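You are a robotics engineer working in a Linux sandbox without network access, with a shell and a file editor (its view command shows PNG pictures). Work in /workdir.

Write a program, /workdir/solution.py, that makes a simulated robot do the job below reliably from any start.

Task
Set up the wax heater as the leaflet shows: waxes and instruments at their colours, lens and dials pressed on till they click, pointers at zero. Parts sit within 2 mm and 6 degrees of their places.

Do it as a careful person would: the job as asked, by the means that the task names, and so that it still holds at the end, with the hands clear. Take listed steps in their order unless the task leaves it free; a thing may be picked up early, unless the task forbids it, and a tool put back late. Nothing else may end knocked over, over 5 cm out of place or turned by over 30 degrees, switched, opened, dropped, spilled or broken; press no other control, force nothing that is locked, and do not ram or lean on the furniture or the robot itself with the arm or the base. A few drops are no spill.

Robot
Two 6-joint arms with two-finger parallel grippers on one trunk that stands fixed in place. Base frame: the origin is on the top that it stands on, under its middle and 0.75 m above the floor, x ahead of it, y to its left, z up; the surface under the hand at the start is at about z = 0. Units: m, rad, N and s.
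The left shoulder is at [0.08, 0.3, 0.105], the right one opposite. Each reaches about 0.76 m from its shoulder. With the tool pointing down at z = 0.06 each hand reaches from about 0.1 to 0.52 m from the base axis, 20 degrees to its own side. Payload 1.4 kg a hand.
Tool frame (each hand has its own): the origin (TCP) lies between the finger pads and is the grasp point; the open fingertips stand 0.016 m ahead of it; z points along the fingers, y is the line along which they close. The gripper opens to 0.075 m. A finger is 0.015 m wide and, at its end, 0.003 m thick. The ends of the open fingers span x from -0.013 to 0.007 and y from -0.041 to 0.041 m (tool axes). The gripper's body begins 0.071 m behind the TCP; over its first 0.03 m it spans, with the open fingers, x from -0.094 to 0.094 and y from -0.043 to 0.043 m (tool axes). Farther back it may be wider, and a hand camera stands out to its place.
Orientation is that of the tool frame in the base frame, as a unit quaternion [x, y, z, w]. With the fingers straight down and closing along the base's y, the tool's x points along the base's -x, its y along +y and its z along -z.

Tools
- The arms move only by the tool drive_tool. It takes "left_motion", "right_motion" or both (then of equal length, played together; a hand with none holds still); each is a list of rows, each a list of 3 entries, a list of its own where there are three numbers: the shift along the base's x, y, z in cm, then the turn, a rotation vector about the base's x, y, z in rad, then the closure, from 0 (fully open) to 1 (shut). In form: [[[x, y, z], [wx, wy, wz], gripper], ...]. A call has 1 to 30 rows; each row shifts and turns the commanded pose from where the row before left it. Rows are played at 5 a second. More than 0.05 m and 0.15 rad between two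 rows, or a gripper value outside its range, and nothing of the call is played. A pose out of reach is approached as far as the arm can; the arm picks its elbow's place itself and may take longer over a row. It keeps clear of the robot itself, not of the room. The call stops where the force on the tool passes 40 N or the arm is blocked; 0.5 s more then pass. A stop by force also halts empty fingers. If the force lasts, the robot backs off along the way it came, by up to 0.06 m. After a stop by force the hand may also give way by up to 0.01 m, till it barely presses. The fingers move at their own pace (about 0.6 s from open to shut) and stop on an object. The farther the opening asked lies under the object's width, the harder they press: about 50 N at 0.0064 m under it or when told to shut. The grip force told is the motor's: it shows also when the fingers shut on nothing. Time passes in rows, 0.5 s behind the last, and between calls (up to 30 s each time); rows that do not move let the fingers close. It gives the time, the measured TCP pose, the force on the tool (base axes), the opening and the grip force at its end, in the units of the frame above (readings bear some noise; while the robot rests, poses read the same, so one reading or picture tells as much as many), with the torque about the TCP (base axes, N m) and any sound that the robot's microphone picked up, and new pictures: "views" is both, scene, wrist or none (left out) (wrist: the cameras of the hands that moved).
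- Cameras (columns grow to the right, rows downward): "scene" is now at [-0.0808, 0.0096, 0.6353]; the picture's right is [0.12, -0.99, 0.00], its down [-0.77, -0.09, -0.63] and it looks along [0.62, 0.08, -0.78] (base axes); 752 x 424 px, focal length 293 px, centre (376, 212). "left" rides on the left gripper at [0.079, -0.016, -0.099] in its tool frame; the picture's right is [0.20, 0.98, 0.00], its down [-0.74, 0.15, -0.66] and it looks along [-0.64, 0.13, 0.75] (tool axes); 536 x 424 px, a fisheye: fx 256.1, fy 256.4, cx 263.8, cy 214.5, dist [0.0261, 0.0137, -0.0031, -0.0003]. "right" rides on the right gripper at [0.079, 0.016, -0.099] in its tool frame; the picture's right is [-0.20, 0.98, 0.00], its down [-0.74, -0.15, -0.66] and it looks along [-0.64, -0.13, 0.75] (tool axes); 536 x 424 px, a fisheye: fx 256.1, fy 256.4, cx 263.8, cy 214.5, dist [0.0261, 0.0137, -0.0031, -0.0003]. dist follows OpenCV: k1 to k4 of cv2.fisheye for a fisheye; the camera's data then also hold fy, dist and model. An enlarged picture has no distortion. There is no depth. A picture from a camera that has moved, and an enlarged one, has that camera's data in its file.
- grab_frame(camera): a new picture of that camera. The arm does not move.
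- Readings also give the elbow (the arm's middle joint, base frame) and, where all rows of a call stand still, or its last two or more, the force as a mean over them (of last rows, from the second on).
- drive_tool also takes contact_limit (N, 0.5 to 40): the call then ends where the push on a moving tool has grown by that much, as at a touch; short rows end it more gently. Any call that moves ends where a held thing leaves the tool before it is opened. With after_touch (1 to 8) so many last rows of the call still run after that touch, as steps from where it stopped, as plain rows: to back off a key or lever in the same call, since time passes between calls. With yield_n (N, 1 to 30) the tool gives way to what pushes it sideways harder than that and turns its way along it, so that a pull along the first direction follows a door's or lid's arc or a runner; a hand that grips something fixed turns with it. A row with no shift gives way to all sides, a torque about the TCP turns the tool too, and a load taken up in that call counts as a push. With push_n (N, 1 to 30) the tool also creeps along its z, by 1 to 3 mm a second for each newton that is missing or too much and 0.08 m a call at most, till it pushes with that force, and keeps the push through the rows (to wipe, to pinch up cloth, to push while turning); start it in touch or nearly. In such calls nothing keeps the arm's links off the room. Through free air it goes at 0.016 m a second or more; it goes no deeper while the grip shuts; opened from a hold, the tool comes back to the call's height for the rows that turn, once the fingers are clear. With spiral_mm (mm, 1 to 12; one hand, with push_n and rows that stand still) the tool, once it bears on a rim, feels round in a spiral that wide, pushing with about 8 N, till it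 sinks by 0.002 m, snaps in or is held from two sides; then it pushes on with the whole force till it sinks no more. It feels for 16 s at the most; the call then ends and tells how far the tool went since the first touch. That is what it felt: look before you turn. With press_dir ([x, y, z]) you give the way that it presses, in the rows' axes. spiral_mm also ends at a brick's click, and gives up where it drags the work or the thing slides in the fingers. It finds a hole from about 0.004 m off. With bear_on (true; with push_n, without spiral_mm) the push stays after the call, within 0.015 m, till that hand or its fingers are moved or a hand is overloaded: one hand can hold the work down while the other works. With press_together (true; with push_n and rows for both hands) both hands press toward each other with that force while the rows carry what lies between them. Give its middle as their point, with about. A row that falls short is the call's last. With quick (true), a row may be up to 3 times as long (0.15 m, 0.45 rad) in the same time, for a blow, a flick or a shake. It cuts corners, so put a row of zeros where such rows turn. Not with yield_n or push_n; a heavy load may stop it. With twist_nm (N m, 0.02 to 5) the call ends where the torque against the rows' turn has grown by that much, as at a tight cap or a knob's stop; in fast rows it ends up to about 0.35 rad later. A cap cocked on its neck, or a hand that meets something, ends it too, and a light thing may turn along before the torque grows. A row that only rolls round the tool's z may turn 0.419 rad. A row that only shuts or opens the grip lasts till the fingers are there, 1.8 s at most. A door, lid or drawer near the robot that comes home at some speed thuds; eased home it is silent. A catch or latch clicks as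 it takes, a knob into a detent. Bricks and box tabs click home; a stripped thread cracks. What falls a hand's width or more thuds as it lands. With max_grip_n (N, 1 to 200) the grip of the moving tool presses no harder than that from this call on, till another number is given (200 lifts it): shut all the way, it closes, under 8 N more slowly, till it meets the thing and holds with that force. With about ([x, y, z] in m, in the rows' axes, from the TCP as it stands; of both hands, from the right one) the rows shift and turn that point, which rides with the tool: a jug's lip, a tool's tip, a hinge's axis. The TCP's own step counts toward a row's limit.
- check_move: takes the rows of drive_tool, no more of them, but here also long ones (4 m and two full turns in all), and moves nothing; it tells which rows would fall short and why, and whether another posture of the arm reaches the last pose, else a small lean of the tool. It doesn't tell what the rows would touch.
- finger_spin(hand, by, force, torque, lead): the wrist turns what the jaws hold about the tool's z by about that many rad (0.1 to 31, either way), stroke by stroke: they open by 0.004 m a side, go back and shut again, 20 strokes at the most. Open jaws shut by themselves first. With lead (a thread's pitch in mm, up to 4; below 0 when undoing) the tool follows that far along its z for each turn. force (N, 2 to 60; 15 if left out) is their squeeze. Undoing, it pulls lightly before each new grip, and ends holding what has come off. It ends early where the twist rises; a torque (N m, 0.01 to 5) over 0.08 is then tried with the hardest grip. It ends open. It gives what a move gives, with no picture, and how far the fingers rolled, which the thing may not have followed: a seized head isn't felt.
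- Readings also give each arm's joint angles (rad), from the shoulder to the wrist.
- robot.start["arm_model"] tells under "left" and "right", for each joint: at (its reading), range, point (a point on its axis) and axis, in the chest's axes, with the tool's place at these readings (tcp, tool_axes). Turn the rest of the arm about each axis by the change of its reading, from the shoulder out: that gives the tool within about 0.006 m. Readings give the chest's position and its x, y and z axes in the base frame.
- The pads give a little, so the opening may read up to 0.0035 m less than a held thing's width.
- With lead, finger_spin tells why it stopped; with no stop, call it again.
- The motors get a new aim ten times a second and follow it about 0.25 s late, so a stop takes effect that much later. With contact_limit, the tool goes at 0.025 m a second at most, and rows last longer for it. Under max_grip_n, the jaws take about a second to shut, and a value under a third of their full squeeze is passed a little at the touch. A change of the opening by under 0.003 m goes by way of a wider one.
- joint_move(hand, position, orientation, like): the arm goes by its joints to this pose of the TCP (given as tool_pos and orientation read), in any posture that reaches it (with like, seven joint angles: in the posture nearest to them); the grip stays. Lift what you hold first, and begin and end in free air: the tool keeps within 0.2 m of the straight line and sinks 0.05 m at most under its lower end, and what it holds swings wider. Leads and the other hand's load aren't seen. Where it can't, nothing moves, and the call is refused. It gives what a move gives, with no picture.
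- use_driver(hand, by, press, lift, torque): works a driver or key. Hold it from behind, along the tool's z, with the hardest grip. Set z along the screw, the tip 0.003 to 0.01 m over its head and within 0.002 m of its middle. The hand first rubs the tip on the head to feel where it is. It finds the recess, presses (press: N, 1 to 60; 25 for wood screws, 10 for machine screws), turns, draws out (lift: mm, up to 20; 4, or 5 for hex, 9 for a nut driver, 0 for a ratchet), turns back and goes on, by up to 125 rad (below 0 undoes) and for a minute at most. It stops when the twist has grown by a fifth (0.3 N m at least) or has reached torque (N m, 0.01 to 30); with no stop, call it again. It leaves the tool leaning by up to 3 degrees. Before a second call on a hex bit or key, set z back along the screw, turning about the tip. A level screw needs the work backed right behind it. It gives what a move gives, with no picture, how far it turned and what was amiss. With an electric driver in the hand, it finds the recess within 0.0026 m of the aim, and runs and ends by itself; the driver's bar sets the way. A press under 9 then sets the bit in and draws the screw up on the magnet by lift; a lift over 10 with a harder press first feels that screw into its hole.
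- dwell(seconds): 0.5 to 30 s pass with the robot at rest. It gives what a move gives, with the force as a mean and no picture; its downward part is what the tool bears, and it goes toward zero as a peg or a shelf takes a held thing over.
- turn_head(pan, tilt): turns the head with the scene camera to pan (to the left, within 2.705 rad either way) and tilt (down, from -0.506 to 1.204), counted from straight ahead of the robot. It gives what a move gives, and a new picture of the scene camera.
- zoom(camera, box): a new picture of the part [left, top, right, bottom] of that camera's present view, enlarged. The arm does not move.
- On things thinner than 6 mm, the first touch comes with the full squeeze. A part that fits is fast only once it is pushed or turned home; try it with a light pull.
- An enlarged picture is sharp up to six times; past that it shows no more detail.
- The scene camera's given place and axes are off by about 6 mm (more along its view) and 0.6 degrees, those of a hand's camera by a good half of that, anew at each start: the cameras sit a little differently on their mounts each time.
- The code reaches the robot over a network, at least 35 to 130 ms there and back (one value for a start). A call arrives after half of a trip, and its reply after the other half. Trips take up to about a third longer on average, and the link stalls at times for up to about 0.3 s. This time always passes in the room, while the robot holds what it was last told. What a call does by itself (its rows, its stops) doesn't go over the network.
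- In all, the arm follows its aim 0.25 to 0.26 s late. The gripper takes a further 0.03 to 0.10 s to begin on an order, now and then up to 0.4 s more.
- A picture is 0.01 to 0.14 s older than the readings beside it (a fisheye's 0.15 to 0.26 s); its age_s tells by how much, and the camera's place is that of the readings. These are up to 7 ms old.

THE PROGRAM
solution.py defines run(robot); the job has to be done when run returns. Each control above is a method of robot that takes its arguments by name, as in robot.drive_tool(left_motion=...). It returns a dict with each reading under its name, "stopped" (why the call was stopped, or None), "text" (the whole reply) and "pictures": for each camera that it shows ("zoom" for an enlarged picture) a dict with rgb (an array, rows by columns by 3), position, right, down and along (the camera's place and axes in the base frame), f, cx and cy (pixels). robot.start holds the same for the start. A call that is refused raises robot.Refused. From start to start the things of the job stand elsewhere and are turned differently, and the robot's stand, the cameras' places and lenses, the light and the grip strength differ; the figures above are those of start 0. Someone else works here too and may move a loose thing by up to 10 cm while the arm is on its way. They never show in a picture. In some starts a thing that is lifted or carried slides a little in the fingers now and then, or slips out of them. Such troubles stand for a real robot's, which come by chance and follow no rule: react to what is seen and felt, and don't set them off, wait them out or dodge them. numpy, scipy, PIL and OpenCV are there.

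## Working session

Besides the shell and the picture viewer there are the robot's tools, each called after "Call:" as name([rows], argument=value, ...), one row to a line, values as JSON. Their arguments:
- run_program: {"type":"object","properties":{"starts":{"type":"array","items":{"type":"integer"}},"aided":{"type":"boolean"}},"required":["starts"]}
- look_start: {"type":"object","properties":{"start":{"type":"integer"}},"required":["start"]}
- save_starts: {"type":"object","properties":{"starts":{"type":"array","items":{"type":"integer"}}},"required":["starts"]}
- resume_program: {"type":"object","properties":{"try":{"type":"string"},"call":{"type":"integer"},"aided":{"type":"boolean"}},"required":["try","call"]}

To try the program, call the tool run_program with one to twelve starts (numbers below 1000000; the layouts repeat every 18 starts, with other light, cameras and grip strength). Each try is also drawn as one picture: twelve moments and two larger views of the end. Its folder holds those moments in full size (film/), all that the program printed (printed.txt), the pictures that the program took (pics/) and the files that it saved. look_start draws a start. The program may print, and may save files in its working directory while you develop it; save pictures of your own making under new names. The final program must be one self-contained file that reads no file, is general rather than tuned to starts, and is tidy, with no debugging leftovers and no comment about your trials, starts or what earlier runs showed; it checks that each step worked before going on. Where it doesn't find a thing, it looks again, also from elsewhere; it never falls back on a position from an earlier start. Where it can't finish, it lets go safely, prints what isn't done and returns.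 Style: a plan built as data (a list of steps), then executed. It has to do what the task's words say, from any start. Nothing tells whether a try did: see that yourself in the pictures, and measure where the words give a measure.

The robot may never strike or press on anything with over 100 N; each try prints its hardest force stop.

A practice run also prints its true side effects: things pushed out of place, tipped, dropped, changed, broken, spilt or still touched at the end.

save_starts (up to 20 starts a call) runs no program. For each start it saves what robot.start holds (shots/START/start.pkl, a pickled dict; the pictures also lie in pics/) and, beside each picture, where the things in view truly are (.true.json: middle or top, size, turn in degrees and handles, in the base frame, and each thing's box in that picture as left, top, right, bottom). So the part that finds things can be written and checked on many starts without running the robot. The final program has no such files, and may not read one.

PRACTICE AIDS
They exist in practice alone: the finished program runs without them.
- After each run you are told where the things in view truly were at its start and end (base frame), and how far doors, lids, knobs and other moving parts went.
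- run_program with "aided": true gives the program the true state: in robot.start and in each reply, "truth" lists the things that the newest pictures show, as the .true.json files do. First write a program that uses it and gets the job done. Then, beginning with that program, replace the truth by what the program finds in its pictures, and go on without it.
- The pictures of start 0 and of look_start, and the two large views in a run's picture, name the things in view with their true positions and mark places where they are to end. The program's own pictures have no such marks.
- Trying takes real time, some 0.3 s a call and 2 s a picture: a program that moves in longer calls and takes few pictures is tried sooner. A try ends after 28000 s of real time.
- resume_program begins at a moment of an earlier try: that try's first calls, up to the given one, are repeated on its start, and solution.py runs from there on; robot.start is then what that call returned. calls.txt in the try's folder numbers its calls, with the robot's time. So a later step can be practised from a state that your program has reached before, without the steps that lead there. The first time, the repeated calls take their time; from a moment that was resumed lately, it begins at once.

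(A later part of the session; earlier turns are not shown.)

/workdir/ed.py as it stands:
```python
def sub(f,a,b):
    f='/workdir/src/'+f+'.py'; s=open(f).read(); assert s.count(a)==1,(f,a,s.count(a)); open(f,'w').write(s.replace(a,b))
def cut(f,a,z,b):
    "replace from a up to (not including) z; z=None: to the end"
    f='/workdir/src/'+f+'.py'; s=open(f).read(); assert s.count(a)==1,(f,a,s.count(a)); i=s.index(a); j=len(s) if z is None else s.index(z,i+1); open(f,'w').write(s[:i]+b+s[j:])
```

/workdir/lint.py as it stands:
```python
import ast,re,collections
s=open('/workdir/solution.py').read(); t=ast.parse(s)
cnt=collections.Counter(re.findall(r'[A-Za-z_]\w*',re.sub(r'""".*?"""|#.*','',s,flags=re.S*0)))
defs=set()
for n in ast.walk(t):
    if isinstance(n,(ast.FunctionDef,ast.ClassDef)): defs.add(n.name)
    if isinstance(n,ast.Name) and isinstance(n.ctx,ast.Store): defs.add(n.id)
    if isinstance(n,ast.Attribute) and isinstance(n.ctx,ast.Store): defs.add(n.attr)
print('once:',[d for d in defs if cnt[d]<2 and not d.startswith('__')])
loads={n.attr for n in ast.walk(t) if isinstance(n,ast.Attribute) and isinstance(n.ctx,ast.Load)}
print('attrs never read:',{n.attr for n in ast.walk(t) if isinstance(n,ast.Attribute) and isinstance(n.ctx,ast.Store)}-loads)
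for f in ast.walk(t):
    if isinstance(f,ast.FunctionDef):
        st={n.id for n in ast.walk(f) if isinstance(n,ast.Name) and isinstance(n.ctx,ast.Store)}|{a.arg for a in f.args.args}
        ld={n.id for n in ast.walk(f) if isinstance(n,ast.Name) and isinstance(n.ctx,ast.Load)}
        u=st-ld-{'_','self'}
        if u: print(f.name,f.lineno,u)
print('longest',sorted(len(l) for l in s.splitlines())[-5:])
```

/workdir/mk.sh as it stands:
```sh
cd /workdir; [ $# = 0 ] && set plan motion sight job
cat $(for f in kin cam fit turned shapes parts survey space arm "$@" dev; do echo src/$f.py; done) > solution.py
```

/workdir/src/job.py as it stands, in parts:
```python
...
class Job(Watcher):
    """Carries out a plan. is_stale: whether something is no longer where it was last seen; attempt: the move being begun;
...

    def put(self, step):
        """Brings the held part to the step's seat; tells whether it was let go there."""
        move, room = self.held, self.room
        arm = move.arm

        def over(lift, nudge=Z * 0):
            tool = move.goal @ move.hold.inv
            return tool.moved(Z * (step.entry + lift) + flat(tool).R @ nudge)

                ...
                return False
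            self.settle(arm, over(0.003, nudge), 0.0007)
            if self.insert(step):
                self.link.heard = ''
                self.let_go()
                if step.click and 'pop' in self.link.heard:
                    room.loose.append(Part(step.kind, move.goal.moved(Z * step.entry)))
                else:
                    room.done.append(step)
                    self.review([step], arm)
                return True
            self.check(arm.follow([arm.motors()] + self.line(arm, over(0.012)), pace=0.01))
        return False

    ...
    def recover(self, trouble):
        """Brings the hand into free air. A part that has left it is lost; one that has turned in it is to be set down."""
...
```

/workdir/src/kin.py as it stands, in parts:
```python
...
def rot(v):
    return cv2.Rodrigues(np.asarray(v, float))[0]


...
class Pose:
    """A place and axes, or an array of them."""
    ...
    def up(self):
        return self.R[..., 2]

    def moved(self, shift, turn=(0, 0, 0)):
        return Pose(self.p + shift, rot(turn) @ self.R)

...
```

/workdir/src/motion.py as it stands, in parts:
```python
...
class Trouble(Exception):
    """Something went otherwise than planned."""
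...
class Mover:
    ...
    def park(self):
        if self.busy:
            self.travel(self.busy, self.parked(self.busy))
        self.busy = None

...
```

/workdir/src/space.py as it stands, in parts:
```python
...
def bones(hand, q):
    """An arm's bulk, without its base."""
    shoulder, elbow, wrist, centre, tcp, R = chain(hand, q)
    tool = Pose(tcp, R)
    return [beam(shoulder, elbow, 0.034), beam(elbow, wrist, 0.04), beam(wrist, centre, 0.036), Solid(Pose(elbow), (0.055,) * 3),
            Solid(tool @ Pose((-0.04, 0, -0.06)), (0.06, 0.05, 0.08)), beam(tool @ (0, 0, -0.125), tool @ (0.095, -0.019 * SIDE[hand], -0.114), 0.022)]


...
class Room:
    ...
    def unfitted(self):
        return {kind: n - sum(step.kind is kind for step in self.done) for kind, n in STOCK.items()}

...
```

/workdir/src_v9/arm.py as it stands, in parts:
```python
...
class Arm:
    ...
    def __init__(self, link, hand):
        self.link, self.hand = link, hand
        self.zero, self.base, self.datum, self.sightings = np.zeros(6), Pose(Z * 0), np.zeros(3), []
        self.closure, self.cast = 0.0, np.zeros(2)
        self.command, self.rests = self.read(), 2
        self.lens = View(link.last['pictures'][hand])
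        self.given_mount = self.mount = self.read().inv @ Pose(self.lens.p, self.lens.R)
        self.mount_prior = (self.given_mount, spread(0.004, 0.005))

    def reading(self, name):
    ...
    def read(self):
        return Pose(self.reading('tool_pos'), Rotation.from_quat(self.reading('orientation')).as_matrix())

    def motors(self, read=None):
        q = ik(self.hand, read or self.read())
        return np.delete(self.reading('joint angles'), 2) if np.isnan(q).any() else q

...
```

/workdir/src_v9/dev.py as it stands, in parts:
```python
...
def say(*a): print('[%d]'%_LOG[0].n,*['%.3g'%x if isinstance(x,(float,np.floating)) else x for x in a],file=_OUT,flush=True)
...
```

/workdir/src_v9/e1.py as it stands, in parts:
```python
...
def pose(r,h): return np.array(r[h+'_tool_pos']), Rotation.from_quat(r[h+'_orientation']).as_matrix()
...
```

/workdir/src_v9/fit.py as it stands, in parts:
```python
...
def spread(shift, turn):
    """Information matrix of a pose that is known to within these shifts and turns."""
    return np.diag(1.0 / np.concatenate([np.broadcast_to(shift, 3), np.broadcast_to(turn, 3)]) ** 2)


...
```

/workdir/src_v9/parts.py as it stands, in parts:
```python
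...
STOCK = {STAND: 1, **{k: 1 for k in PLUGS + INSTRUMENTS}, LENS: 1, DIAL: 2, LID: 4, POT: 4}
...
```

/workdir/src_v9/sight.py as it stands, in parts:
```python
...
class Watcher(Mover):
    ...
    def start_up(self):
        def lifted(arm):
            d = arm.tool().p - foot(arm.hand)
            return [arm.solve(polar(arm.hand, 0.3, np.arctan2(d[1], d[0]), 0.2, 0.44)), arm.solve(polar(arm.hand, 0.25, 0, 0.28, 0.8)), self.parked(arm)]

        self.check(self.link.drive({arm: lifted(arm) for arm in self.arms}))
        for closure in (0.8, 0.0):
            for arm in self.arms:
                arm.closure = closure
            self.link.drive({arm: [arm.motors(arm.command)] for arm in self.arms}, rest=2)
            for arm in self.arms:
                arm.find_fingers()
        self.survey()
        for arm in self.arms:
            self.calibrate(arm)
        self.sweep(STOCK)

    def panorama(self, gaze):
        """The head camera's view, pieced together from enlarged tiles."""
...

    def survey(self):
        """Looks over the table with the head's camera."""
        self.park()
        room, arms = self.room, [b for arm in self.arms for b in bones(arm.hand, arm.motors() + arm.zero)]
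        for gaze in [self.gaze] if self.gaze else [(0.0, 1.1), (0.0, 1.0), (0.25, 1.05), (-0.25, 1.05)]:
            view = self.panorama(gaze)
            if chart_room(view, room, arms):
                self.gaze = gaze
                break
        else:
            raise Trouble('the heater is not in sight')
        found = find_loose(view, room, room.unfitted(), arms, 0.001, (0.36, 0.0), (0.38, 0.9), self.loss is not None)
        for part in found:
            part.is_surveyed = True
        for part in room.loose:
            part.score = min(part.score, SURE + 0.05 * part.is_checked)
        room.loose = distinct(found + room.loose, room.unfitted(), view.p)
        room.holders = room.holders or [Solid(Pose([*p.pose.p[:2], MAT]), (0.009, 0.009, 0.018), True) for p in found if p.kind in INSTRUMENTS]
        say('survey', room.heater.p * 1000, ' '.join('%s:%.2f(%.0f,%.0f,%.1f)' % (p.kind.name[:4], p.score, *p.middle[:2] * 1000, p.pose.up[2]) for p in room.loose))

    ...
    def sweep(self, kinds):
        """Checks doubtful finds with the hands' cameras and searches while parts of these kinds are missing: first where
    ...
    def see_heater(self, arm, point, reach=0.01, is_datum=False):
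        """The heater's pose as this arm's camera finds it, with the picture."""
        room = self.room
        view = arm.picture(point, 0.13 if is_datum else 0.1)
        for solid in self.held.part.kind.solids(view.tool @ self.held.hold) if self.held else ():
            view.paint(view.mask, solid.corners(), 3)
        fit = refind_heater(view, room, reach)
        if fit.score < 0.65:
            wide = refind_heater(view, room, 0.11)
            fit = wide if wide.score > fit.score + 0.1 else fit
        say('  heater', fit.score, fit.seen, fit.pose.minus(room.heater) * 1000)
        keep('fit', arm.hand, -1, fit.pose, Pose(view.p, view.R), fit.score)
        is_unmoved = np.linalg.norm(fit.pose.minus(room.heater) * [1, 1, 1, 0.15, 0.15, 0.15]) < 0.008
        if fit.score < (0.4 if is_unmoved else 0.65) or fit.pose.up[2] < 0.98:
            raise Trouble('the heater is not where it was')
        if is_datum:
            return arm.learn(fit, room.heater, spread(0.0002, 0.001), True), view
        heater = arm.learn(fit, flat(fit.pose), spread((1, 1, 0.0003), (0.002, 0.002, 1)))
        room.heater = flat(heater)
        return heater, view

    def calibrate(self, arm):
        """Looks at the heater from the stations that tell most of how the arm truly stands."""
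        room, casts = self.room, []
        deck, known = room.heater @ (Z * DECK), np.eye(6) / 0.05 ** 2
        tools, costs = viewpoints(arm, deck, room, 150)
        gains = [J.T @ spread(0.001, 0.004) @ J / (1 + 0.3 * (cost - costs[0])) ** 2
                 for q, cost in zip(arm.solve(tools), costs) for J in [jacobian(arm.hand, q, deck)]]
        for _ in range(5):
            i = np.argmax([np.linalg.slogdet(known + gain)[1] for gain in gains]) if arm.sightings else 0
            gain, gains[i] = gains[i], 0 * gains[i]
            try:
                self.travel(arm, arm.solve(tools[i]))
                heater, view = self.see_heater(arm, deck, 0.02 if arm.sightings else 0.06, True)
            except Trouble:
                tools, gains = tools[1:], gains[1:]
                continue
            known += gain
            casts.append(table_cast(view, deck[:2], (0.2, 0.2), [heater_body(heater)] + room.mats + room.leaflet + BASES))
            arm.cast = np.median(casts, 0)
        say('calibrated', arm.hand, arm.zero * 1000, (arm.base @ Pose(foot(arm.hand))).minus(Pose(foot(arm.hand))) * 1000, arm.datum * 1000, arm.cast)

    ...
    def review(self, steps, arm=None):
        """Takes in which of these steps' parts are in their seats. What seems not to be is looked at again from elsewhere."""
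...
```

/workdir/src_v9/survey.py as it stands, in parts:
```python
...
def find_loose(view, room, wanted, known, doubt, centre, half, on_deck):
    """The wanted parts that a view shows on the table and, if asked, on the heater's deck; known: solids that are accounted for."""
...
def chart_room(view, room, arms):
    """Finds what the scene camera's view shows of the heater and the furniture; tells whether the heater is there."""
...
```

```bash
cd /workdir && cat src/plan.py src/space.py
```

```text
# ---------------------------------------------------------------- planning
RISE, GAP, RELAY_COST = 0.05, 0.005, 5.0
LEANS = np.radians(np.arange(-170, 181, 10))
ACROSS_HEIGHT = rot(X * np.pi / 2)
WIDE_SPAN, PADS = 0.062, Pose(Z * 0.009)
SKEWS = [PADS.moved(Z * 0, rot(Y * b) @ X * a) @ PADS.inv for a in (0.25, 0.5, 0.75) for b in np.arange(16) * np.pi / 8]
# Holds: the point (x, z) of the part between the pads, how far behind the fingertips it lies and the width held, in mm; a cost.
# None: as deep as the table lets the fingertips go when the part lies on it.
HOLDS = {'pot': ((0, 34, 5, 36, 1.5), (0, 31.5, 5, 36, 0.5), (0, 31, 7, 36, 0.3), (0, 24, 8, 36, 0)),
         'plug': ((0, 23, 4.5, 27, 0.3), (0, 22, 4, 27, 0.3), (0, 21, 5, 27, 0.3), (0, 14, 7, 27, 0)),
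         'lid': ((0, 16, 4.5, 14, 0), (0, 17.5, 4.5, 14, 0.5), (0, 19, 4.5, 14, 1.5), (0, 6.5, 4, 39, 4)),
         'lens': ((0, 6.5, 4, 16, 0), (0, 7.5, 4, 16, 1), (0, 8.5, 4, 16, 2.5), (0, 7.5, 2.5, 16, 3)),
         'dial': ((0, 8, 5, 25, 0), (0, 10, 5, 25, 0.6), (0, 12, 5, 25, 2)),
         'stand': ((0, 18, 8, 22, 0), (0, 23, 6, 22, 0.6), (18, 18, 8, 22, 0.6), (-18, 18, 8, 22, 0.6), (40, 16, 8, 22, 2), (-40, 16, 8, 22, 2),
                   (42, 23, 6, 22, 3), (-42, 23, 6, 22, 3), (18, 14, 7, 28, 0.6), (-18, 14, 7, 28, 0.6), (40, 14, 7, 30, 1), (-40, 14, 7, 30, 1)),
         'instrument': ((0, 44, 10, 9, 0.3), (0, 52, 10, 9, 0), (0, 62, 10, 9, 0.3), (0, 50, None, 9, 3), (0, 14, None, 9, 5), (0, 66, None, 9, 4))}


def tightness(gap):
    return np.where(gap > 0.0008, 6 * np.exp(-np.maximum(gap, 0) / 0.002), np.inf)


def way_out(tools):
    """The direction in which the hand leaves a grasp: upward, but square to the line on which it closes."""
    way = Z - tools.R[..., 1] * tools.R[..., 2, 1:2]
    return way / np.linalg.norm(way, axis=-1, keepdims=True)


def raised(tools, height):
    return Pose(tools.p + way_out(tools) * height, tools.R)


class Grips:
    """The ways to hold a kind of part: tool poses in the part's axes, by hold, lean and spin.
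    An instrument is held so that the hand's camera does not see it end on."""

    def __init__(self, kind):
        spins = np.arange(24) * np.pi / 12 if kind.is_round else (0, np.pi)
        axes = np.array([[tool_axes(spin, lean) for spin in spins] for lean in LEANS])
        tools, costs = [], []
        for x, z, bite, width, cost in HOLDS[kind.name]:
            R = ACROSS_HEIGHT @ axes if kind is STAND and width > 22 else axes
            if bite is None:
                steep = np.abs(np.sin(LEANS))[:, None, None]
                bite, cost = (3.1 - 6 * np.sqrt(1 - steep ** 2)) / np.maximum(steep, 0.6), np.where(steep[..., 0] > 0.6, cost, np.inf)
            tools.append(Pose(np.array([x, 0, z]) / 1000 - R[..., 2] * (TIP - bite / 1000), R))
            balls = hand_balls('left', width / 1000 + 0.02)
            points = tools[-1] @ balls[:, :3]
            costs.append(cost + tightness(np.min([(s.distance(points) - balls[:, 3]).min(-1) for s in kind.pieces], 0)))
        self.tools, self.cost = stack(tools), np.array(costs)
        if kind in INSTRUMENTS:
            self.cost += np.interp(np.degrees(LEANS), (-20, 0, 10, 20), (7, 1.5, 0.5, 0))[:, None]
        if kind in PLUGS:
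            flipped = Pose(Z * kind.height, rot(X * np.pi)) @ self.tools
            self.tools = Pose(np.concatenate([self.tools.p, flipped.p], 2), np.concatenate([self.tools.R, flipped.R], 2))
            self.cost = np.tile(self.cost, 2)
        self.width = np.array([hold[3] / 1000 for hold in HOLDS[kind.name]])


GRIPS = functools.lru_cache(None)(Grips)


def rise_over(tool, kind, pose):
    """How far the hand must rise from a grasp to be clear of a part at pose."""
    return max(RISE, (pose @ kind.hull)[:, 2].max() - (tool @ (Z * TIP))[2] + 0.028)


def efforts(arm, tools, width, solids, slack=0.0, give=0.0):
    """How awkward it is to come down on each of these tool poses and leave again.
    The last slack metres are not gone; give is by how much a way may be tighter than usual."""
    cost = np.full(len(tools.p), np.inf)
    down, roll = -tools.up[:, 2], tools.R[:, 2, 1]
    rows = np.flatnonzero((down > 0.45 - 40 * give) & (np.abs(roll) < 0.6))
    margin = np.minimum(*(joint_margin(arm.solve(raised(tools[rows], h))) for h in (slack, slack + RISE)))
    rows, margin = (a[margin > 0.05 - 20 * give] for a in (rows, margin))
    cost[rows] = (np.arccos(np.minimum(down[rows], 1)) / 0.55) ** 2 + (roll[rows] / 0.5) ** 2 + 6 * np.exp(-margin / 0.08)
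    balls = hand_balls(arm.hand, width + 2 * GAP)
    for height, spare in ((0, 0), (0.02, 0.001), (RISE, 0.006))[:3 if solids else 1]:
        cost[rows] += tightness(clearance(raised(tools[rows], slack + height), balls, solids, 0.02) - spare + give)
        rows = rows[np.isfinite(cost[rows])]
    if solids and len(rows):
        ways = [raised(tools[rows], slack + h) for h in (0, 0.025, RISE)]
        gap = np.min([guard_gap(arm.hand, arm.solve(way), width + 2 * GAP) for way in ways], 0)
        cost[rows] += np.where(gap > -0.008, 3 * np.exp(-gap.clip(-0.008) / 0.005), np.inf)
        cost[rows] += tightness(np.min([wrist_gap(arm.hand, way, solids) for way in ways], 0) + 4 * give)
    return cost


def effort_table(arms, kind, pose, solids, slack=0.0, give=0.0):
    """The efforts of all grips of a part at pose, by arm, hold, lean and spin."""
    grips = GRIPS(kind)
    table = np.full((len(arms), *grips.cost.shape), np.inf)
    for width in set(grips.width):
        chosen = (grips.width == width)[:, None, None] & np.isfinite(grips.cost) & (grips.tools.up @ pose.R[2] < -0.4)
        for i, arm in enumerate(arms):
            table[i][chosen] = efforts(arm, pose @ grips.tools[chosen], width, solids, slack, give)
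    return table


def skewed_table(arms, part, solids, skew):
    """The same for wide open fingers that come down askew, and turn the part as they shut."""
    grips = GRIPS(part.kind)
    straight = part.pose @ grips.tools
    tools, table = straight @ skew, np.full((len(arms), *grips.cost.shape), np.inf)
    chosen = np.isfinite(grips.cost) & (np.abs(tools.R - straight.R)[..., 2, 1] < 0.3) & (tools.up[..., 2] < -0.4)
    for i, arm in enumerate(arms):
        table[i][chosen] = efforts(arm, tools[chosen], WIDE_SPAN, solids + part.solids(), give=0.001)
    return table + 2 + 8 * np.arccos(skew.R[1, 1])


def bearings(off):
    """Poses of the shut fingers on a wax that lies so far off the middle of its pot, counted from there, with their costs:
    the farther behind its own middle they bear, the less it tips when they draw it."""
    balls = hand_balls('left', 0)
    R = np.array([tool_axes(spin, lean) @ rot(Z * roll) for spin in np.arange(12) * np.pi / 6
                  for lean in np.radians([0, 10, 20, 30, 40]) for roll in np.arange(8) * np.pi / 4])
    undersides = Pose(Z * 0, R) @ balls[:, :3] - Z * balls[:, 3:]
    heights = undersides[..., 2] - undersides[..., 2].min(1, keepdims=True)
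    touch = np.average(undersides, 1, np.repeat(heights[..., None] < 0.0004, 3, 2))
    levers = np.array([-0.003, 0, 0.002, 0.004])
    places = off + unit(off) * levers[:, None, None] - touch
    reach = np.linalg.norm((places[:, :, None] + undersides)[..., :2], axis=-1) + balls[:, 3]
    lever, row = np.nonzero((reach * (heights < WAX_DEPTH)).max(2) < 0.0138)
    return Pose(places[lever, row], R[row]), -500 * levers[lever]


def free_spots(room, part, near):
    """Level places with room around them, for setting a part down."""
    points = np.array([(x, y, 0.0) for x in np.arange(0.14, 0.47, 0.02) for y in np.arange(-0.56, 0.57, 0.02)])
    radius = part.kind.radius
    things = [s for s in room.solids(part) if s not in room.mats]
    free = np.min([s.distance(points + Z * 0.01) for s in things], 0) - radius
    even = np.min([np.abs(np.abs(m.pose.inv @ points)[:, :2].max(1) - m.half[0]) for m in room.mats], 0) > radius + 0.008
    merit = np.where(even & (free > 0.02), np.minimum(free, 0.07) - 0.15 * np.linalg.norm(points - near, axis=1), -np.inf)
    spots = []
    while np.isfinite(merit.max()) and len(spots) < 14:
        spots.append(points[merit.argmax()])
        merit[np.linalg.norm(points - spots[-1], axis=1) < 0.075] = -np.inf
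    return spots


def rests(room, part, near):
    """Poses in which a part could be set down on its way."""
    kind, turns = part.kind, [rot(Z * a) for a in np.arange(12) * np.pi / 6]
    attitudes = [] if kind in INSTRUMENTS else turns if kind in (DIAL, STAND) else turns[:1]
    if part.pose.up[2] < 0.7 or kind in INSTRUMENTS:
        tipped = [rot(Y * np.radians(a)) for a in kind.rests if a % 180 and not 150 < a < 180] + [ACROSS_HEIGHT, ACROSS_HEIGHT.T] * (kind is STAND)
        attitudes = attitudes + [R @ T for R in turns for T in tipped]
    return [kind.resting(spot, R, room.level(spot)) for spot in free_spots(room, part, near) for R in attitudes]


class Move:
    """One carry of a part by one arm. grasp: the tool's pose on the part before the fingers shut, and span what they straddle;
    hold: the part's pose in the tool, and width what they hold; taken: the hold since it was gripped or last slid;
    goal: the part's pose where it is put; is_last: whether that is its seat; tries: how often it was taken there."""

    def __init__(self, cost, arm, part, grasp, span, hold, width, goal, is_last):
        self.cost, self.arm, self.part, self.grasp, self.span = cost, arm, part, grasp, span
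        self.hold, self.taken, self.width, self.goal, self.is_last = hold, hold, width, goal, is_last
        self.tries = 0

    @property
    def tool(self):
        return self.part.pose @ self.grasp

    @property
    def rise(self):
        return rise_over(self.tool, self.part.kind, self.part.pose)


def plan_move(arms, room, part, seat, slack, licence, allows):
    """The first move of the easiest way to bring part to seat, or None. With a licence of 1 the way may lead over rests on
    the table; with 2 it may also be tight and begin askew. allows(arm, tool, span) has the last word on the grasp."""
    kind, solids, grips, give = part.kind, room.solids(part), GRIPS(part.kind), 0.001 * (licence > 1)
    poses = [seat] + (rests(room, part, (part.pose.p + seat.p) * [0.3, 0.5, 0]) if licence else [])
    skews = [Pose(Z * 0)] + SKEWS * (licence > 1)
    starts = np.array([effort_table(arms, kind, part.pose, solids, 0, give)] + [skewed_table(arms, part, solids, s) for s in skews[1:]])
    first = starts.min(0) + grips.cost
    for failed in part.failures:
        first[arms.index(failed.arm)] += 3 * ((grips.tools.R * failed.hold.R.T).sum((-1, -2)) > 2.8)
    tables = [effort_table(arms, kind, seat, solids, slack, give)] + [effort_table(arms, kind, pose, []) for pose in poses[1:]]
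    tables[0] += 25 * np.exp(-((seat @ grips.tools).R @ arms[0].mount.p)[..., 2].clip(0) / 0.018)  # the camera has to look down on the seat
    checked, refusals = {0}, 0

    def any_spin(n):
        return kind is not STAND and (kind is not DIAL or poses[n].up[2] < 0.7)

    def reduced(n):
        return tables[n].min(3, keepdims=True) if any_spin(n) else tables[n]

    def tips(n):
        """The steps of lean by which the part may be off that rest when it is let go, with their costs by lean."""
        is_upright = poses[n].up[2] > 0.9
        most = 0 if n == 0 or not (is_upright or kind.is_round) else 6 if is_upright and kind is LID else 3 if is_upright and kind is LENS else 2
        onto_dome = kind is LENS and not is_upright
        return [(k, np.where(onto_dome & (k * LEANS < 0), 5 * k ** 4, 0.4 * k * k)) for k in range(-most, most + 1)]

    def put_cost(n):
        return np.min([np.roll(reduced(n), -k, 2) + costs[:, None] for k, costs in tips(n)], 0)

    shape = first.shape if kind in (DIAL, STAND) else (*first.shape[:3], 1)
    picks, puts = (np.array([np.broadcast_to(f(n), shape) for n in range(len(poses))], np.float32) for f in (reduced, put_cost))
    while True:
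        left = np.where(np.arange(len(poses)), np.inf, 0.0)
        for _ in range(4):
            onward = (puts + left[:, None, None, None, None]).min(0)
            totals = (picks + (onward + grips.cost[..., :shape[3]])).reshape(len(poses), -1)
            left[1:] = totals[1:].min(1) + RELAY_COST
        index = np.unravel_index((first + onward).argmin(), first.shape)
        cost = (first + onward)[index]
        if not np.isfinite(cost):
            return None
        path, at = [], (*index[:3], index[3] % shape[3])
        while len(path) < 5 and path[-1:] != [0]:
            path.append(int((puts[(slice(None), *at)] + left).argmin()))
            at = np.unravel_index(totals[path[-1]].argmin(), shape)
        if checked.issuperset(path):
            skew = starts[(slice(None), *index)].argmin()
            grasp, span = grips.tools[index[1:]] @ skews[skew], WIDE_SPAN if skew else grips.width[index[1]]
            if allows(arms[index[0]], part.pose @ grasp, span):
                break
            refusals += 1
            first[index] = np.inf
            first[index[0], :, max(index[2] - 1, 0):index[2] + 2, max(index[3] - 1, 0):index[3] + 2] += 0.25 * refusals
            first[index[0]] += np.inf if refusals > 30 else 0
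        for n in set(path) - checked:
            tables[n] = effort_table(arms, kind, poses[n], solids)
            picks[n], puts[n] = reduced(n), put_cost(n)
            checked.add(n)
    (a, h, lean, spin), n = index, path[0]
    there = np.broadcast_to(reduced(n), first.shape)[a, h, :, spin]
    lean_there = (lean + min(tips(n), key=lambda tip: there[(lean + tip[0]) % 36] + tip[1][lean])[0]) % 36
    spin_there = tables[n][a, h, lean_there].argmin() if any_spin(n) else spin
    hold = grips.tools[h, lean, spin].inv
    goal = poses[n] @ grips.tools[h, lean_there, spin_there] @ hold
    if n:
        goal = kind.resting(goal @ kind.middle, goal.R, room.level(poses[n] @ kind.middle))
    return Move(cost, arms[a], part, grasp, span, hold, grips.width[h], goal, n == 0)


def length(path):
    return (np.abs(np.diff(path, axis=0)) @ [1, 1, 0.7, 0.2, 0.2, 0.1]).sum()


def tools_along(arm, path):
    steps = [a + (b - a) * t for a, b in zip(path, path[1:]) for t in np.arange(0, 1, 1 / (1 + int(length([a, b]) / 0.04)))]
    return arm.tool_at(np.array(steps + [path[-1]]))


def vias(arm, q):
    """Postures by which to leave or reach motor angles q: first straight above it, then more and more in the open."""
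    home = ik(arm.hand, Pose(foot(arm.hand) + [0.24, 0, 0.24], tool_axes(0, 0.5)))
    lifted = [q - [0, min(back, q[1] - LOW[1] - 0.1), 0, 0, 0, 0] for back in (0, 0.1, 0.22, 0.45)]
    return lifted + [q + t * (home - q) * [0, 1, 1, 1, 1, 0] for t in (0.3, 0.6, 1)]


def route(arm, goal, balls, solids, least=0):
    """The shortest path of motor angles to goal that keeps clear of the solids, by vias no earlier than the least."""
    start, best = arm.motors(), (np.inf, None)
    for path in sorted(([start, a, b, goal] for a in vias(arm, start)[least:] for b in vias(arm, goal)[least:]), key=length):
        tools = tools_along(arm, path)
        gap = np.minimum(clearance(tools, balls, solids), wrist_gap(arm.hand, tools, solids))
        wanted = np.min([gap[i] + 0.25 * np.linalg.norm(tools.p - tools.p[i], axis=1) for i in (0, -1)], 0)
        best = min(best, ((np.minimum(wanted, 0.027) - gap).max(), path), key=lambda b: b[0])
        if best[0] < 0.002:
            break
    return [b for a, b in zip(best[1], best[1][1:]) if np.abs(a - b).max() > 1e-9] or [goal]


GAZE = unit((-0.36, 0, 0.93))


def polar(hand, radius, azimuth, height, tilt, spin=0.0):
    return Pose(foot(hand) + [radius * np.cos(azimuth), radius * np.sin(azimuth), height], tool_axes(azimuth, tilt) @ rot(-Z * spin))


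@functools.lru_cache(None)
def stations(hand):
    """Tool poses in free air from which to look at the table."""
    return stack([polar(hand, r, -SIDE[hand] * a, h, tilt, spin) for r in (0.16, 0.23, 0.3, 0.37, 0.44) for a in np.arange(-2, 1.9, 0.15)
                  for h in (0.14, 0.21) for tilt in (-0.2, 0.1, 0.4) for spin in (0, -0.8, 0.8, -1.5, 1.5)])


def viewpoints(arm, point, room, most, slant=0.0):
    """The stations from which the arm's camera sees point best, at about that angle to the vertical, with their costs."""
    tools = stations(arm.hand)
    eyes = (tools @ arm.mount).p
    far = np.linalg.norm(point - eyes, axis=1)
    sight = (point - eyes) / far[:, None]
    cost = (1 - (sight * (tools.R @ GAZE)).sum(1)) / 0.03 + np.abs(np.cos(slant) + sight[:, 2]) / 0.1 + ((far - 0.22) / 0.1) ** 2
    for solid in BASES + room.leaflet + [heater_body(room.heater)]:
        cost[solid.hides(point + Z * 0.01, eyes)] += 10
    ranks, rows = np.argsort(cost), []
    is_open = (joint_margin(arm.solve(tools)) > 0.08) & (wrist_gap(arm.hand, tools, room.solids()) > 0.02)
    for some in np.array_split(ranks[is_open[ranks]], 12):
        if len(rows) < most:
            rows += list(some[clearance(tools[some], hand_balls(arm.hand, OPENING), room.solids() + COLUMNS, 0.04) > 0.03])
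    return tools[rows[:most]], cost[rows[:most]]


# ---------------------------------------------------------------- free space
def beam(a, b, half):
    along = unit(b - a)
    across = unit(np.cross(along, Z + 1e-3 * X))
    return Solid(Pose((a + b) / 2, np.column_stack([along, across, np.cross(along, across)])), (np.linalg.norm(b - a) / 2 + half, half, half))


def bones(hand, q):
    """An arm's bulk, without its base."""
    shoulder, elbow, wrist, centre, tcp, R = chain(hand, q)
    tool = Pose(tcp, R)
    return [beam(shoulder, elbow, 0.034), beam(elbow, wrist, 0.04), beam(wrist, centre, 0.036), Solid(Pose(elbow), (0.055,) * 3),
            Solid(tool @ Pose((-0.04, 0, -0.06)), (0.06, 0.05, 0.08)), beam(tool @ (0, 0, -0.125), tool @ (0.095, -0.019 * SIDE[hand], -0.114), 0.022)]


BASES = [Solid(Pose(foot(hand) + Z * 0.06), (0.052, 0.052, 0.085), True) for hand in SIDE]
BASES += [Solid(Pose((0.015, 0, 0)), (0.052, 0.052, 0.05), True)]
POST = beam(np.array([0.015, 0, 0.05]), np.array([-0.2, 0, 0.6]), 0.02)
COLUMNS = [Solid(Pose(foot(hand)), (0.052, 0.052, 0.28), True) for hand in SIDE] + [BASES[-1], POST]
WAITING = {hand: beam(np.array([0.08, -0.3 * side, 0.105]), np.array([-0.083, -0.3 * side, 0.313]), 0.038) for hand, side in SIDE.items()}
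BASE_PLATES = [Solid(Pose(foot(hand)), (0.036, 0.1, 0.003)) for hand in SIDE]

FINGER = np.array([(x, y, z, r) for z, x0, x1, n, y, r in (
    (14.7, -4.7, 5.2, 3, 1.3, 1.3), (10, -8.3, 5, 4, 1.9, 1.9), (4, -13, 4.5, 4, 2.6, 2.5), (-3, -19, 4, 5, 3.4, 3), (-11, -26, 4, 5, 4.2, 3.6),
    (-20, -35, 3, 5, 6, 5.5), (-30, -44, 1, 5, 8.3, 7.5), (-41, -53, 0, 4, 11.3, 10), (-56, -86, -2, 6, 14, 13)) for x in np.linspace(x0, x1, n)]) / 1000
BODY = np.array([(x, y, -79, 19) for x in (-86, -58, -31, -3) for y in (-28, 0, 28)] + [(-44, 0, -110, 34), (-44, 0, -140, 36), (-44, 0, -180, 50)]
                + [(x, -0.2 * x, -120, 15) for x in (10, 35, 60)] + [(95, -19, -114, 22)]) / 1000
GUARD_FINGER = np.array([(1, 0, 11, 22), (-5, 1, -30, 31), (0, 21, -58, 22), (-64, 2, -63, 42)]) / 1000
GUARD_BODY = np.array([(-69, -22, -84, 39), (-7, 32, -75, 27), (-12, -18, -74, 38), (84, -22, -58, 11), (86, -19, -105, 24), (-44, -7, -178, 76)]) / 1000
GUARDED = np.array([(60, side * y, z, r) for side in (1, -1) for y, z, r in ((300, 102, 50), (367, 43, 28), (233, 43, 28))]
                   + [(1, 0, 33, 37)] + [(38 - 0.393 * z, 0, z, 12) for z in range(50, 250, 25)]) / 1000


def hand_balls(hand, opening, finger=FINGER, body=BODY):
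    """The gripper as balls in the tool's axes: rows of middle and radius."""
    finger = finger + [0, opening / 2, 0, 0]
    return np.vstack([finger, finger * [1, -1, 1, 1], body * [1, SIDE[hand], 1, 1]])


def guard_gap(hand, motors, opening):
    """About how far the hand is, at these motor angles, from being stopped by the robot's guard against hitting itself."""
    balls = hand_balls(hand, opening, GUARD_FINGER, GUARD_BODY)
    points = fk(hand, motors) @ balls[:, :3]
    return np.min([(np.linalg.norm(points - ball[:3], axis=-1) - ball[3] - balls[:, 3]).min(-1) for ball in GUARDED], 0)


def wrist_gap(hand, tools, solids):
    """How far the motor that stands out from the wrist stays from the solids, with some room to spare."""
    centres = tools.p - tools.R @ TOOL
    axes = np.cross(tools.up, np.cross(Z, centres - foot(hand)))
    motors = centres + 0.062 * axes / np.linalg.norm(axes, axis=-1, keepdims=True)
    return np.min([solid.distance(motors) for solid in solids + [WAITING[hand]]], 0) - 0.055


def clearance(tools, balls, solids, most=0.03, table=True):
    """How far the balls stay from the solids and the table, at each of these tool poses."""
    points = tools @ balls[:, :3]
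    least = np.minimum((points[..., 2] - balls[:, 3]).min(-1) + (not table), most)
    middle = balls[:, :3].mean(0)
    reach = (np.linalg.norm(balls[:, :3] - middle, axis=1) + balls[:, 3]).max() + most
    middles, low = (tools @ middle[None])[:, 0], (points[..., 2] - balls[:, 3]).min(0, initial=1.0)
    for solid in solids:
        rows = np.flatnonzero((solid.distance(middles) < reach) & (least > -0.003))
        used = np.flatnonzero(low < solid.corners()[:, 2].max() + most)
        if len(rows) and len(used):
            least[rows] = np.minimum(least[rows], (solid.distance(points[rows[:, None], used]) - balls[used, 3]).min(-1))
    return least


TRIM = [Solid(Pose((0, FRAME_Y, DECK)), (0.0586, 0.0157, 0.005)), Solid(Pose(STUB), (0.0045, 0.0045, 0.006), True)]
TRIM += [Solid(Pose(p), (0.003, 0.003, 0.009), True) for p in SHAFTS]


class Room:
    """What stands on the table. done: the steps whose parts sit on the heater; ghosts: finds that proved false."""

    def __init__(self):
        self.heater, self.eye = None, None
        self.mats, self.sides, self.leaflet, self.holders = [], [], [], []
        self.loose, self.done, self.ghosts = [], [], []

    def level(self, point):
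        """The height of what lies under a point."""
        under = [s for s in self.mats + BASE_PLATES + [heater_body(self.heater)] if s.distance(point * [1, 1, 0] + Z * 0.001) < 0]
        return max([s.pose.p[2] + s.half[2] for s in under], default=0.0)

    def fitted(self, heater, without=None):
        """The solids of the parts that sit on a heater at that pose."""
        return [s for step in self.done if step is not without for s in step.kind.solids(heater @ step.seat)]

    def is_under_lid(self, step):
        return step.kind is not LID and any(lid.kind is LID and np.allclose(step.seat.p[:2], lid.seat.p[:2]) for lid in self.done)

    def on_show(self):
        """The steps done whose parts lie open to knocks: a wax is safe in its pot, and a pot under its lid."""
        return [step for step in self.done if step.kind not in PLUGS and not self.is_under_lid(step)]

    def heater_shape(self):
        return HeaterShape(self.fitted(Pose(Z * 0)))

    def unfitted(self):
        return {kind: n - sum(step.kind is kind for step in self.done) for kind, n in STOCK.items()}

    def doubts(self, part):
        """Whether a find may well be false: a weak one, above all if it seems overturned or its kind was found falsely before."""
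        is_odd = part.pose.up[2] < 0.5 and part.kind not in PLUGS or any(ghost.kind is part.kind for ghost in self.ghosts)
        return not part.is_checked and part.score < (0.66 if is_odd else 0.58)

    def missing(self):
        return {kind: n - sum(part.kind is kind for part in self.loose) for kind, n in self.unfitted().items()}

    def lacks(self, kinds):
        return any(self.missing()[kind] > 0 for kind in kinds)

    def solids(self, without=None):
        heater = [heater_body(self.heater)] + [Solid(self.heater @ s.pose, s.half, s.is_round) for s in TRIM] + self.fitted(self.heater)
        parts = [s for part in self.loose if part is not without for s in part.solids()]
        return BASES + BASE_PLATES + [POST] + self.mats + self.sides + self.leaflet + self.holders + heater + parts
```

```bash
cd /workdir && cp -r src src_v10 && cat > /tmp/e.py <<'E'
from ed import *
sub('sight', '''        for arm in self.arms:
            self.calibrate(arm)
        self.sweep(STOCK)
''', '''        for arm in self.arms:
            for _ in range(3):
                heater = self.room.heater
                self.calibrate(arm)
                self.overlook()
                if self.room.heater is heater:  # a calibration only holds if the heater has stood still through it
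                    break
        self.sweep(STOCK)
''')
cut('sight', '''    def survey(self):''', '''        found = find_loose(view, room, room.unfitted(), arms''', '''    def overlook(self):
        """Finds the heater and the furniture with the head's camera; gives its view and the arms' bulk in it."""
        self.park()
        arms = [b for arm in self.arms for b in bones(arm.hand, arm.motors() + arm.zero)]
        for gaze in [self.gaze] if self.gaze else [(0.0, 1.1), (0.0, 1.0), (0.25, 1.05), (-0.25, 1.05)]:
            view = self.panorama(gaze)
            if chart_room(view, self.room, arms):
                self.gaze = gaze
                say('overlook', self.room.heater.p * 1000)
                return view, arms
        raise Trouble('the heater is not in sight')

    def survey(self):
        """Looks over the table for the loose parts."""
        room, (view, arms) = self.room, self.overlook()
''')
sub('sight', '''        if fit.score < (0.4 if is_unmoved else 0.65) or fit.pose.up[2] < 0.98:
            raise Trouble''', '''        if fit.score < (0.4 if is_unmoved else 0.65 if is_datum else 0.75) or fit.pose.up[2] < 0.98:
            self.overlook()
            raise Trouble''')
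sub('sight', '''        room, casts = self.room, []
        deck,''', '''        room, casts = self.room, []
        arm.forget()
        deck,''')
sub('arm', '''        self.zero, self.base, self.datum, self.sightings = np.zeros(6), Pose(Z * 0), np.zeros(3), []
        self.closure''', '''        self.closure''')
sub('arm', '''        self.given_mount = self.mount = self.read().inv @ Pose(self.lens.p, self.lens.R)
        self.mount_prior = (self.given_mount, spread(0.004, 0.005))
''', '''        self.given_mount = self.read().inv @ Pose(self.lens.p, self.lens.R)
        self.mount_prior = (self.given_mount, spread(0.004, 0.005))
        self.forget()

    def forget(self):
        """Drops all that was learnt from sightings."""
        self.zero, self.base, self.datum, self.sightings = np.zeros(6), Pose(Z * 0), np.zeros(3), []
        self.mount = self.mount_prior[0]
''')
E
cat ed.py; PYTHONPATH=. python3 /tmp/e.py; sed -n 36,90p src/sight.py
```

```text
def sub(f,a,b):
    f='/workdir/src/'+f+'.py'; s=open(f).read(); assert s.count(a)==1,(f,a,s.count(a)); open(f,'w').write(s.replace(a,b))
def cut(f,a,z,b):
    "replace from a up to (not including) z; z=None: to the end"
    f='/workdir/src/'+f+'.py'; s=open(f).read(); assert s.count(a)==1,(f,a,s.count(a)); i=s.index(a); j=len(s) if z is None else s.index(z,i+1); open(f,'w').write(s[:i]+b+s[j:])
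    if max(map(merit, fits)) < 0.75:
        pivot = Pose(Z * (TIP - 0.006))
        turns = np.arange(-5, 6) * 0.15 if kind is not LENS else [0]
        fits += attempts([view.tool @ pivot.moved(Z * d, Y * a) @ pivot.inv @ hold for a in turns for d in (-0.004, 0, 0.004)], 0.008, 8)
    return max(fits, key=merit)


class Watcher(Mover):
    """Keeps the room's picture true. loss: where a part was last lost from sight or from the hand; gaze: the head's pan and tilt;
    sweeps: how many searches in a row have left something missing."""
    loss, gaze, sweeps = None, None, 0

    def start_up(self):
        def lifted(arm):
            d = arm.tool().p - foot(arm.hand)
            return [arm.solve(polar(arm.hand, 0.3, np.arctan2(d[1], d[0]), 0.2, 0.44)), arm.solve(polar(arm.hand, 0.25, 0, 0.28, 0.8)), self.parked(arm)]

        self.check(self.link.drive({arm: lifted(arm) for arm in self.arms}))
        for closure in (0.8, 0.0):
            for arm in self.arms:
                arm.closure = closure
            self.link.drive({arm: [arm.motors(arm.command)] for arm in self.arms}, rest=2)
            for arm in self.arms:
                arm.find_fingers()
        self.survey()
        for arm in self.arms:
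            for _ in range(3):
                heater = self.room.heater
                self.calibrate(arm)
                self.overlook()
                if self.room.heater is heater:  # a calibration only holds if the heater has stood still through it
                    break
        self.sweep(STOCK)

    def panorama(self, gaze):
        """The head camera's view, pieced together from enlarged tiles."""
        whole, tiles = View(self.link.call('turn_head', pan=gaze[0], tilt=gaze[1])['pictures']['scene']), []
        size = np.array(whole.rgb.shape[1::-1])
        for centre in [(u, v) for v in (-0.235, 0.215) for u in (-0.76, 0, 0.76)]:
            box = np.clip([whole.c + whole.f * (centre + s * size / 1800) for s in (-1, 1)], 0, size)
            tiles.append(View(self.link.call('zoom', camera='scene', box=box.ravel().tolist())['pictures']['zoom']))
        return stitch(tiles, 900)

    def overlook(self):
        """Finds the heater and the furniture with the head's camera; gives its view and the arms' bulk in it."""
        self.park()
        arms = [b for arm in self.arms for b in bones(arm.hand, arm.motors() + arm.zero)]
        for gaze in [self.gaze] if self.gaze else [(0.0, 1.1), (0.0, 1.0), (0.25, 1.05), (-0.25, 1.05)]:
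            view = self.panorama(gaze)
            if chart_room(view, self.room, arms):
                self.gaze = gaze
                say('overlook', self.room.heater.p * 1000)
                return view, arms
        raise Trouble('the heater is not in sight')
```

```bash
cd /workdir && grep -n -B14 -A14 "TROUBLE out of reach" runs/031_start120/out.txt | cut -c1-200; echo ------; grep -n -B9 -A16 "TROUBLE the plug is not" runs/031_start122/out.txt | cut -c1-200
```

```text
68-[102]   hold 0.92 [ 0.2 -0.  -1.1  3.8  4.8  1.4] 35
69-[103]   heater 0.922 0.628 [ 0.9 -0.2  0.4  2.5  4.8 -5.1]
70-[104]   settle [0.5 0.4 0.7]
71-[105]   heater 0.923 0.644 [-0.2  0.8  0.4 -0.4  3.2  2.4]
72-[106]   settle [0.4 0.5 0.6]
73-[107]   settle [0.3 0.5 0.3]
74-[107]   down [-0.5 -0.5 24.7 -1.3  5.6 -2.9] [-0.6, -0.1, -1.0] 
75-[108]   down [-0.1 -0.2 14.2 -1.1  2.9 -3.3] [-0.8, 0.2, 0.3] 
76-[109]   down [ 0.8  0.9 -0.   0.6  1.4 -2. ] [-0.3, -0.5, 2.8] 
77-[113]   heater 0.931 0.817 [-0.1  0.1  0.6  2.4  1.3 -0.1]
78-[114]   seated pot in the blue well 0.843 0.816 0.467 [-1.  -0.9  0. ]
79-[114] STEP pot in the green well 188
80-[118]  move left 8.43 relay [151.6 273.1   1. ] 36 [9, 10]
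81-[121]   locate pot 0.873 [-3.3  1.4 -0.3] 1 True
82:[123] TROUBLE out of reach
83-[124] STEP pot in the green well 205
84-[128]  move right 8.62 last [149.6 273.9   0. ] 36 [39, 40]
85-[132]   locate pot 0.953 [1.7 1.4 1. ] 1 True
86-[137]   settle [-2.  -1.2 -0.4]
87-[138]   settle [-2.   0.2 -1.7]
88-[139]   settle [ 3.2 -0.8 -0.2]
89-[140]   settle [-1.7 -0.  -2.3]
90-[141]   gripped 35 18.1
91-[145]   hold 0.861 [ 1.9 -0.3 -2.6  8.8  1.7  7.4] 35
92-[146]   heater 0.95 0.632 [ 0.8 -1.   0.9  2.1  1.7 -3.2]
93-[147]   settle [1.1 1.5 2.5]
94-[148]   settle [-0.8  0.8 -0.2]
95-[149]   heater 0.947 0.679 [ 1.  -0.7  0.5  0.3 -2.1 -0.7]
96-[150]   settle [-0.3 -0.5 -0.7]
------
166-[232]   wax 0.94 0.689 [ 0.  -0.3 -0. ] 31.6
167-[232] STEP green wax in its pot 360
168-[232]  move right 3.33 last [308.3  84.    7.7] 27 [9, 10]
169-[235]   locate plug 0.754 [-0.9  2.2  0.1] 1 True
170-[237]   settle [-1.3 -0.9 -1.2]
171-[238]   settle [-1.2  0.4  0.6]
172-[239]   settle [0.8 0.8 1.6]
173-[240]   settle [-0.6 -0.2 -2.2]
174-[241]   gripped 0 42.9
175:[242] TROUBLE the plug is not in the hand
176-[243] STEP green wax in its pot 382
177-[243]  move right 4.3 last [307.3  85.8   8. ] 27 [19, 20]
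178-[245]   locate plug 0.0125 [ 25.1 -10.5   0.1] 1 True
179-[247]   locate plug 0.000824 [-19.8  -0.2   2.6] 1 True
180-[247] TROUBLE no plug where it was seen
181-[247] STEP green wax in its pot 391
182-[255] survey [ 384.4 -232.6    0. ] inst:0.98(459,-516,1.0) inst:0.97(459,-446,1.0) inst:0.97(459,-586,1.0) stan:0.80(444,-647,1.0) dial:0.93(78,-558,1.0) dial:0.91(330,-466,1.0) plug:0.84(359,73,
183-[255] STEP green wax in its pot 398
184-[255]  move right 4.18 last [359.3  73.2   7.7] 27 [21, 20]
185-[258]   locate plug 0.747 [2.  0.2 1.1] 1 True
186-[260]   settle [-1.2  0.7  0.9]
187-[261]   settle [ 0.7 -1.  -0.2]
188-[262]   settle [-1.4  0.1 -0.5]
189-[263]   settle [-0.2 -0.1  0. ]
190-[264]   gripped 25.5 18.8
191-[268]   hold 0.812 [  1.8   0.2   0.7 -11.3   3.1  -4.1] 25.5
```

```bash
cd /workdir && cat > /tmp/e.py <<'E'
from ed import *
sub('job', '''                    room.done.append(step)
                    self.review([step], arm)
                return True
''', '''                    room.done.append(step)
                    self.prove(step, arm)
                return True
''')
sub('job', '''    def put(self, step):''', '''    def prove(self, step, arm):
        """Looks whether the part that this arm has just let go is in its seat; if it can't tell, a hand looks from elsewhere."""
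        try:
            self.review([step], arm)
        except Trouble as trouble:
            self.recover(trouble)
            self.review([step])

    def put(self, step):''')
E
PYTHONPATH=. python3 /tmp/e.py
cat > src/faults2.py <<'E'

# ---- development only: a short plan in which the heater is believed to stand elsewhere now and then
_full_plan = make_plan
def make_plan():
    p = _full_plan()
    return [p[i] for i in (0, 1, 4, 13, 15, 16)]
_rng, _done = [], set()
def _jolt(self, key):
    if not _rng: _rng.append(np.random.default_rng(int(abs(self.link.robot.start['left_tool_pos'][2]) * 1e4 + abs(self.link.robot.start['right_tool_pos'][2]) * 1e6)))
    if key not in _done:
        _done.add(key)
        d = rot(Z * _rng[0].uniform(0, 6.28)) @ X * _rng[0].uniform(0.04, 0.1)
        self.room.heater = self.room.heater.moved(d, Z * _rng[0].uniform(-0.1, 0.1))
        say('FAULT', key, d * 1000)
_put, _prove, _centre = Job.put, Job.prove, Job.centre
def put(self, step):
    if step.name in ('pot in the red well', 'stand in its frame'): _jolt(self, step.name)
    return _put(self, step)
def prove(self, step, arm):
    if step.name == 'pot in the pink well': _jolt(self, step.name)
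    return _prove(self, step, arm)
def centre(self, step):
    _jolt(self, step.name)
    return _centre(self, step)
Job.put, Job.prove, Job.centre = put, prove, centre
E
sh mk.sh plan motion sight job faults2 && python3 -c "import solution" && python3 lint.py 2>&1 | tail -5
```

```text
purity 855 {'P'}
edges 476 {'eye'}
edges 547 {'eye'}
_strip 2512 {'s'}
longest [156, 163, 165, 166, 222]
```

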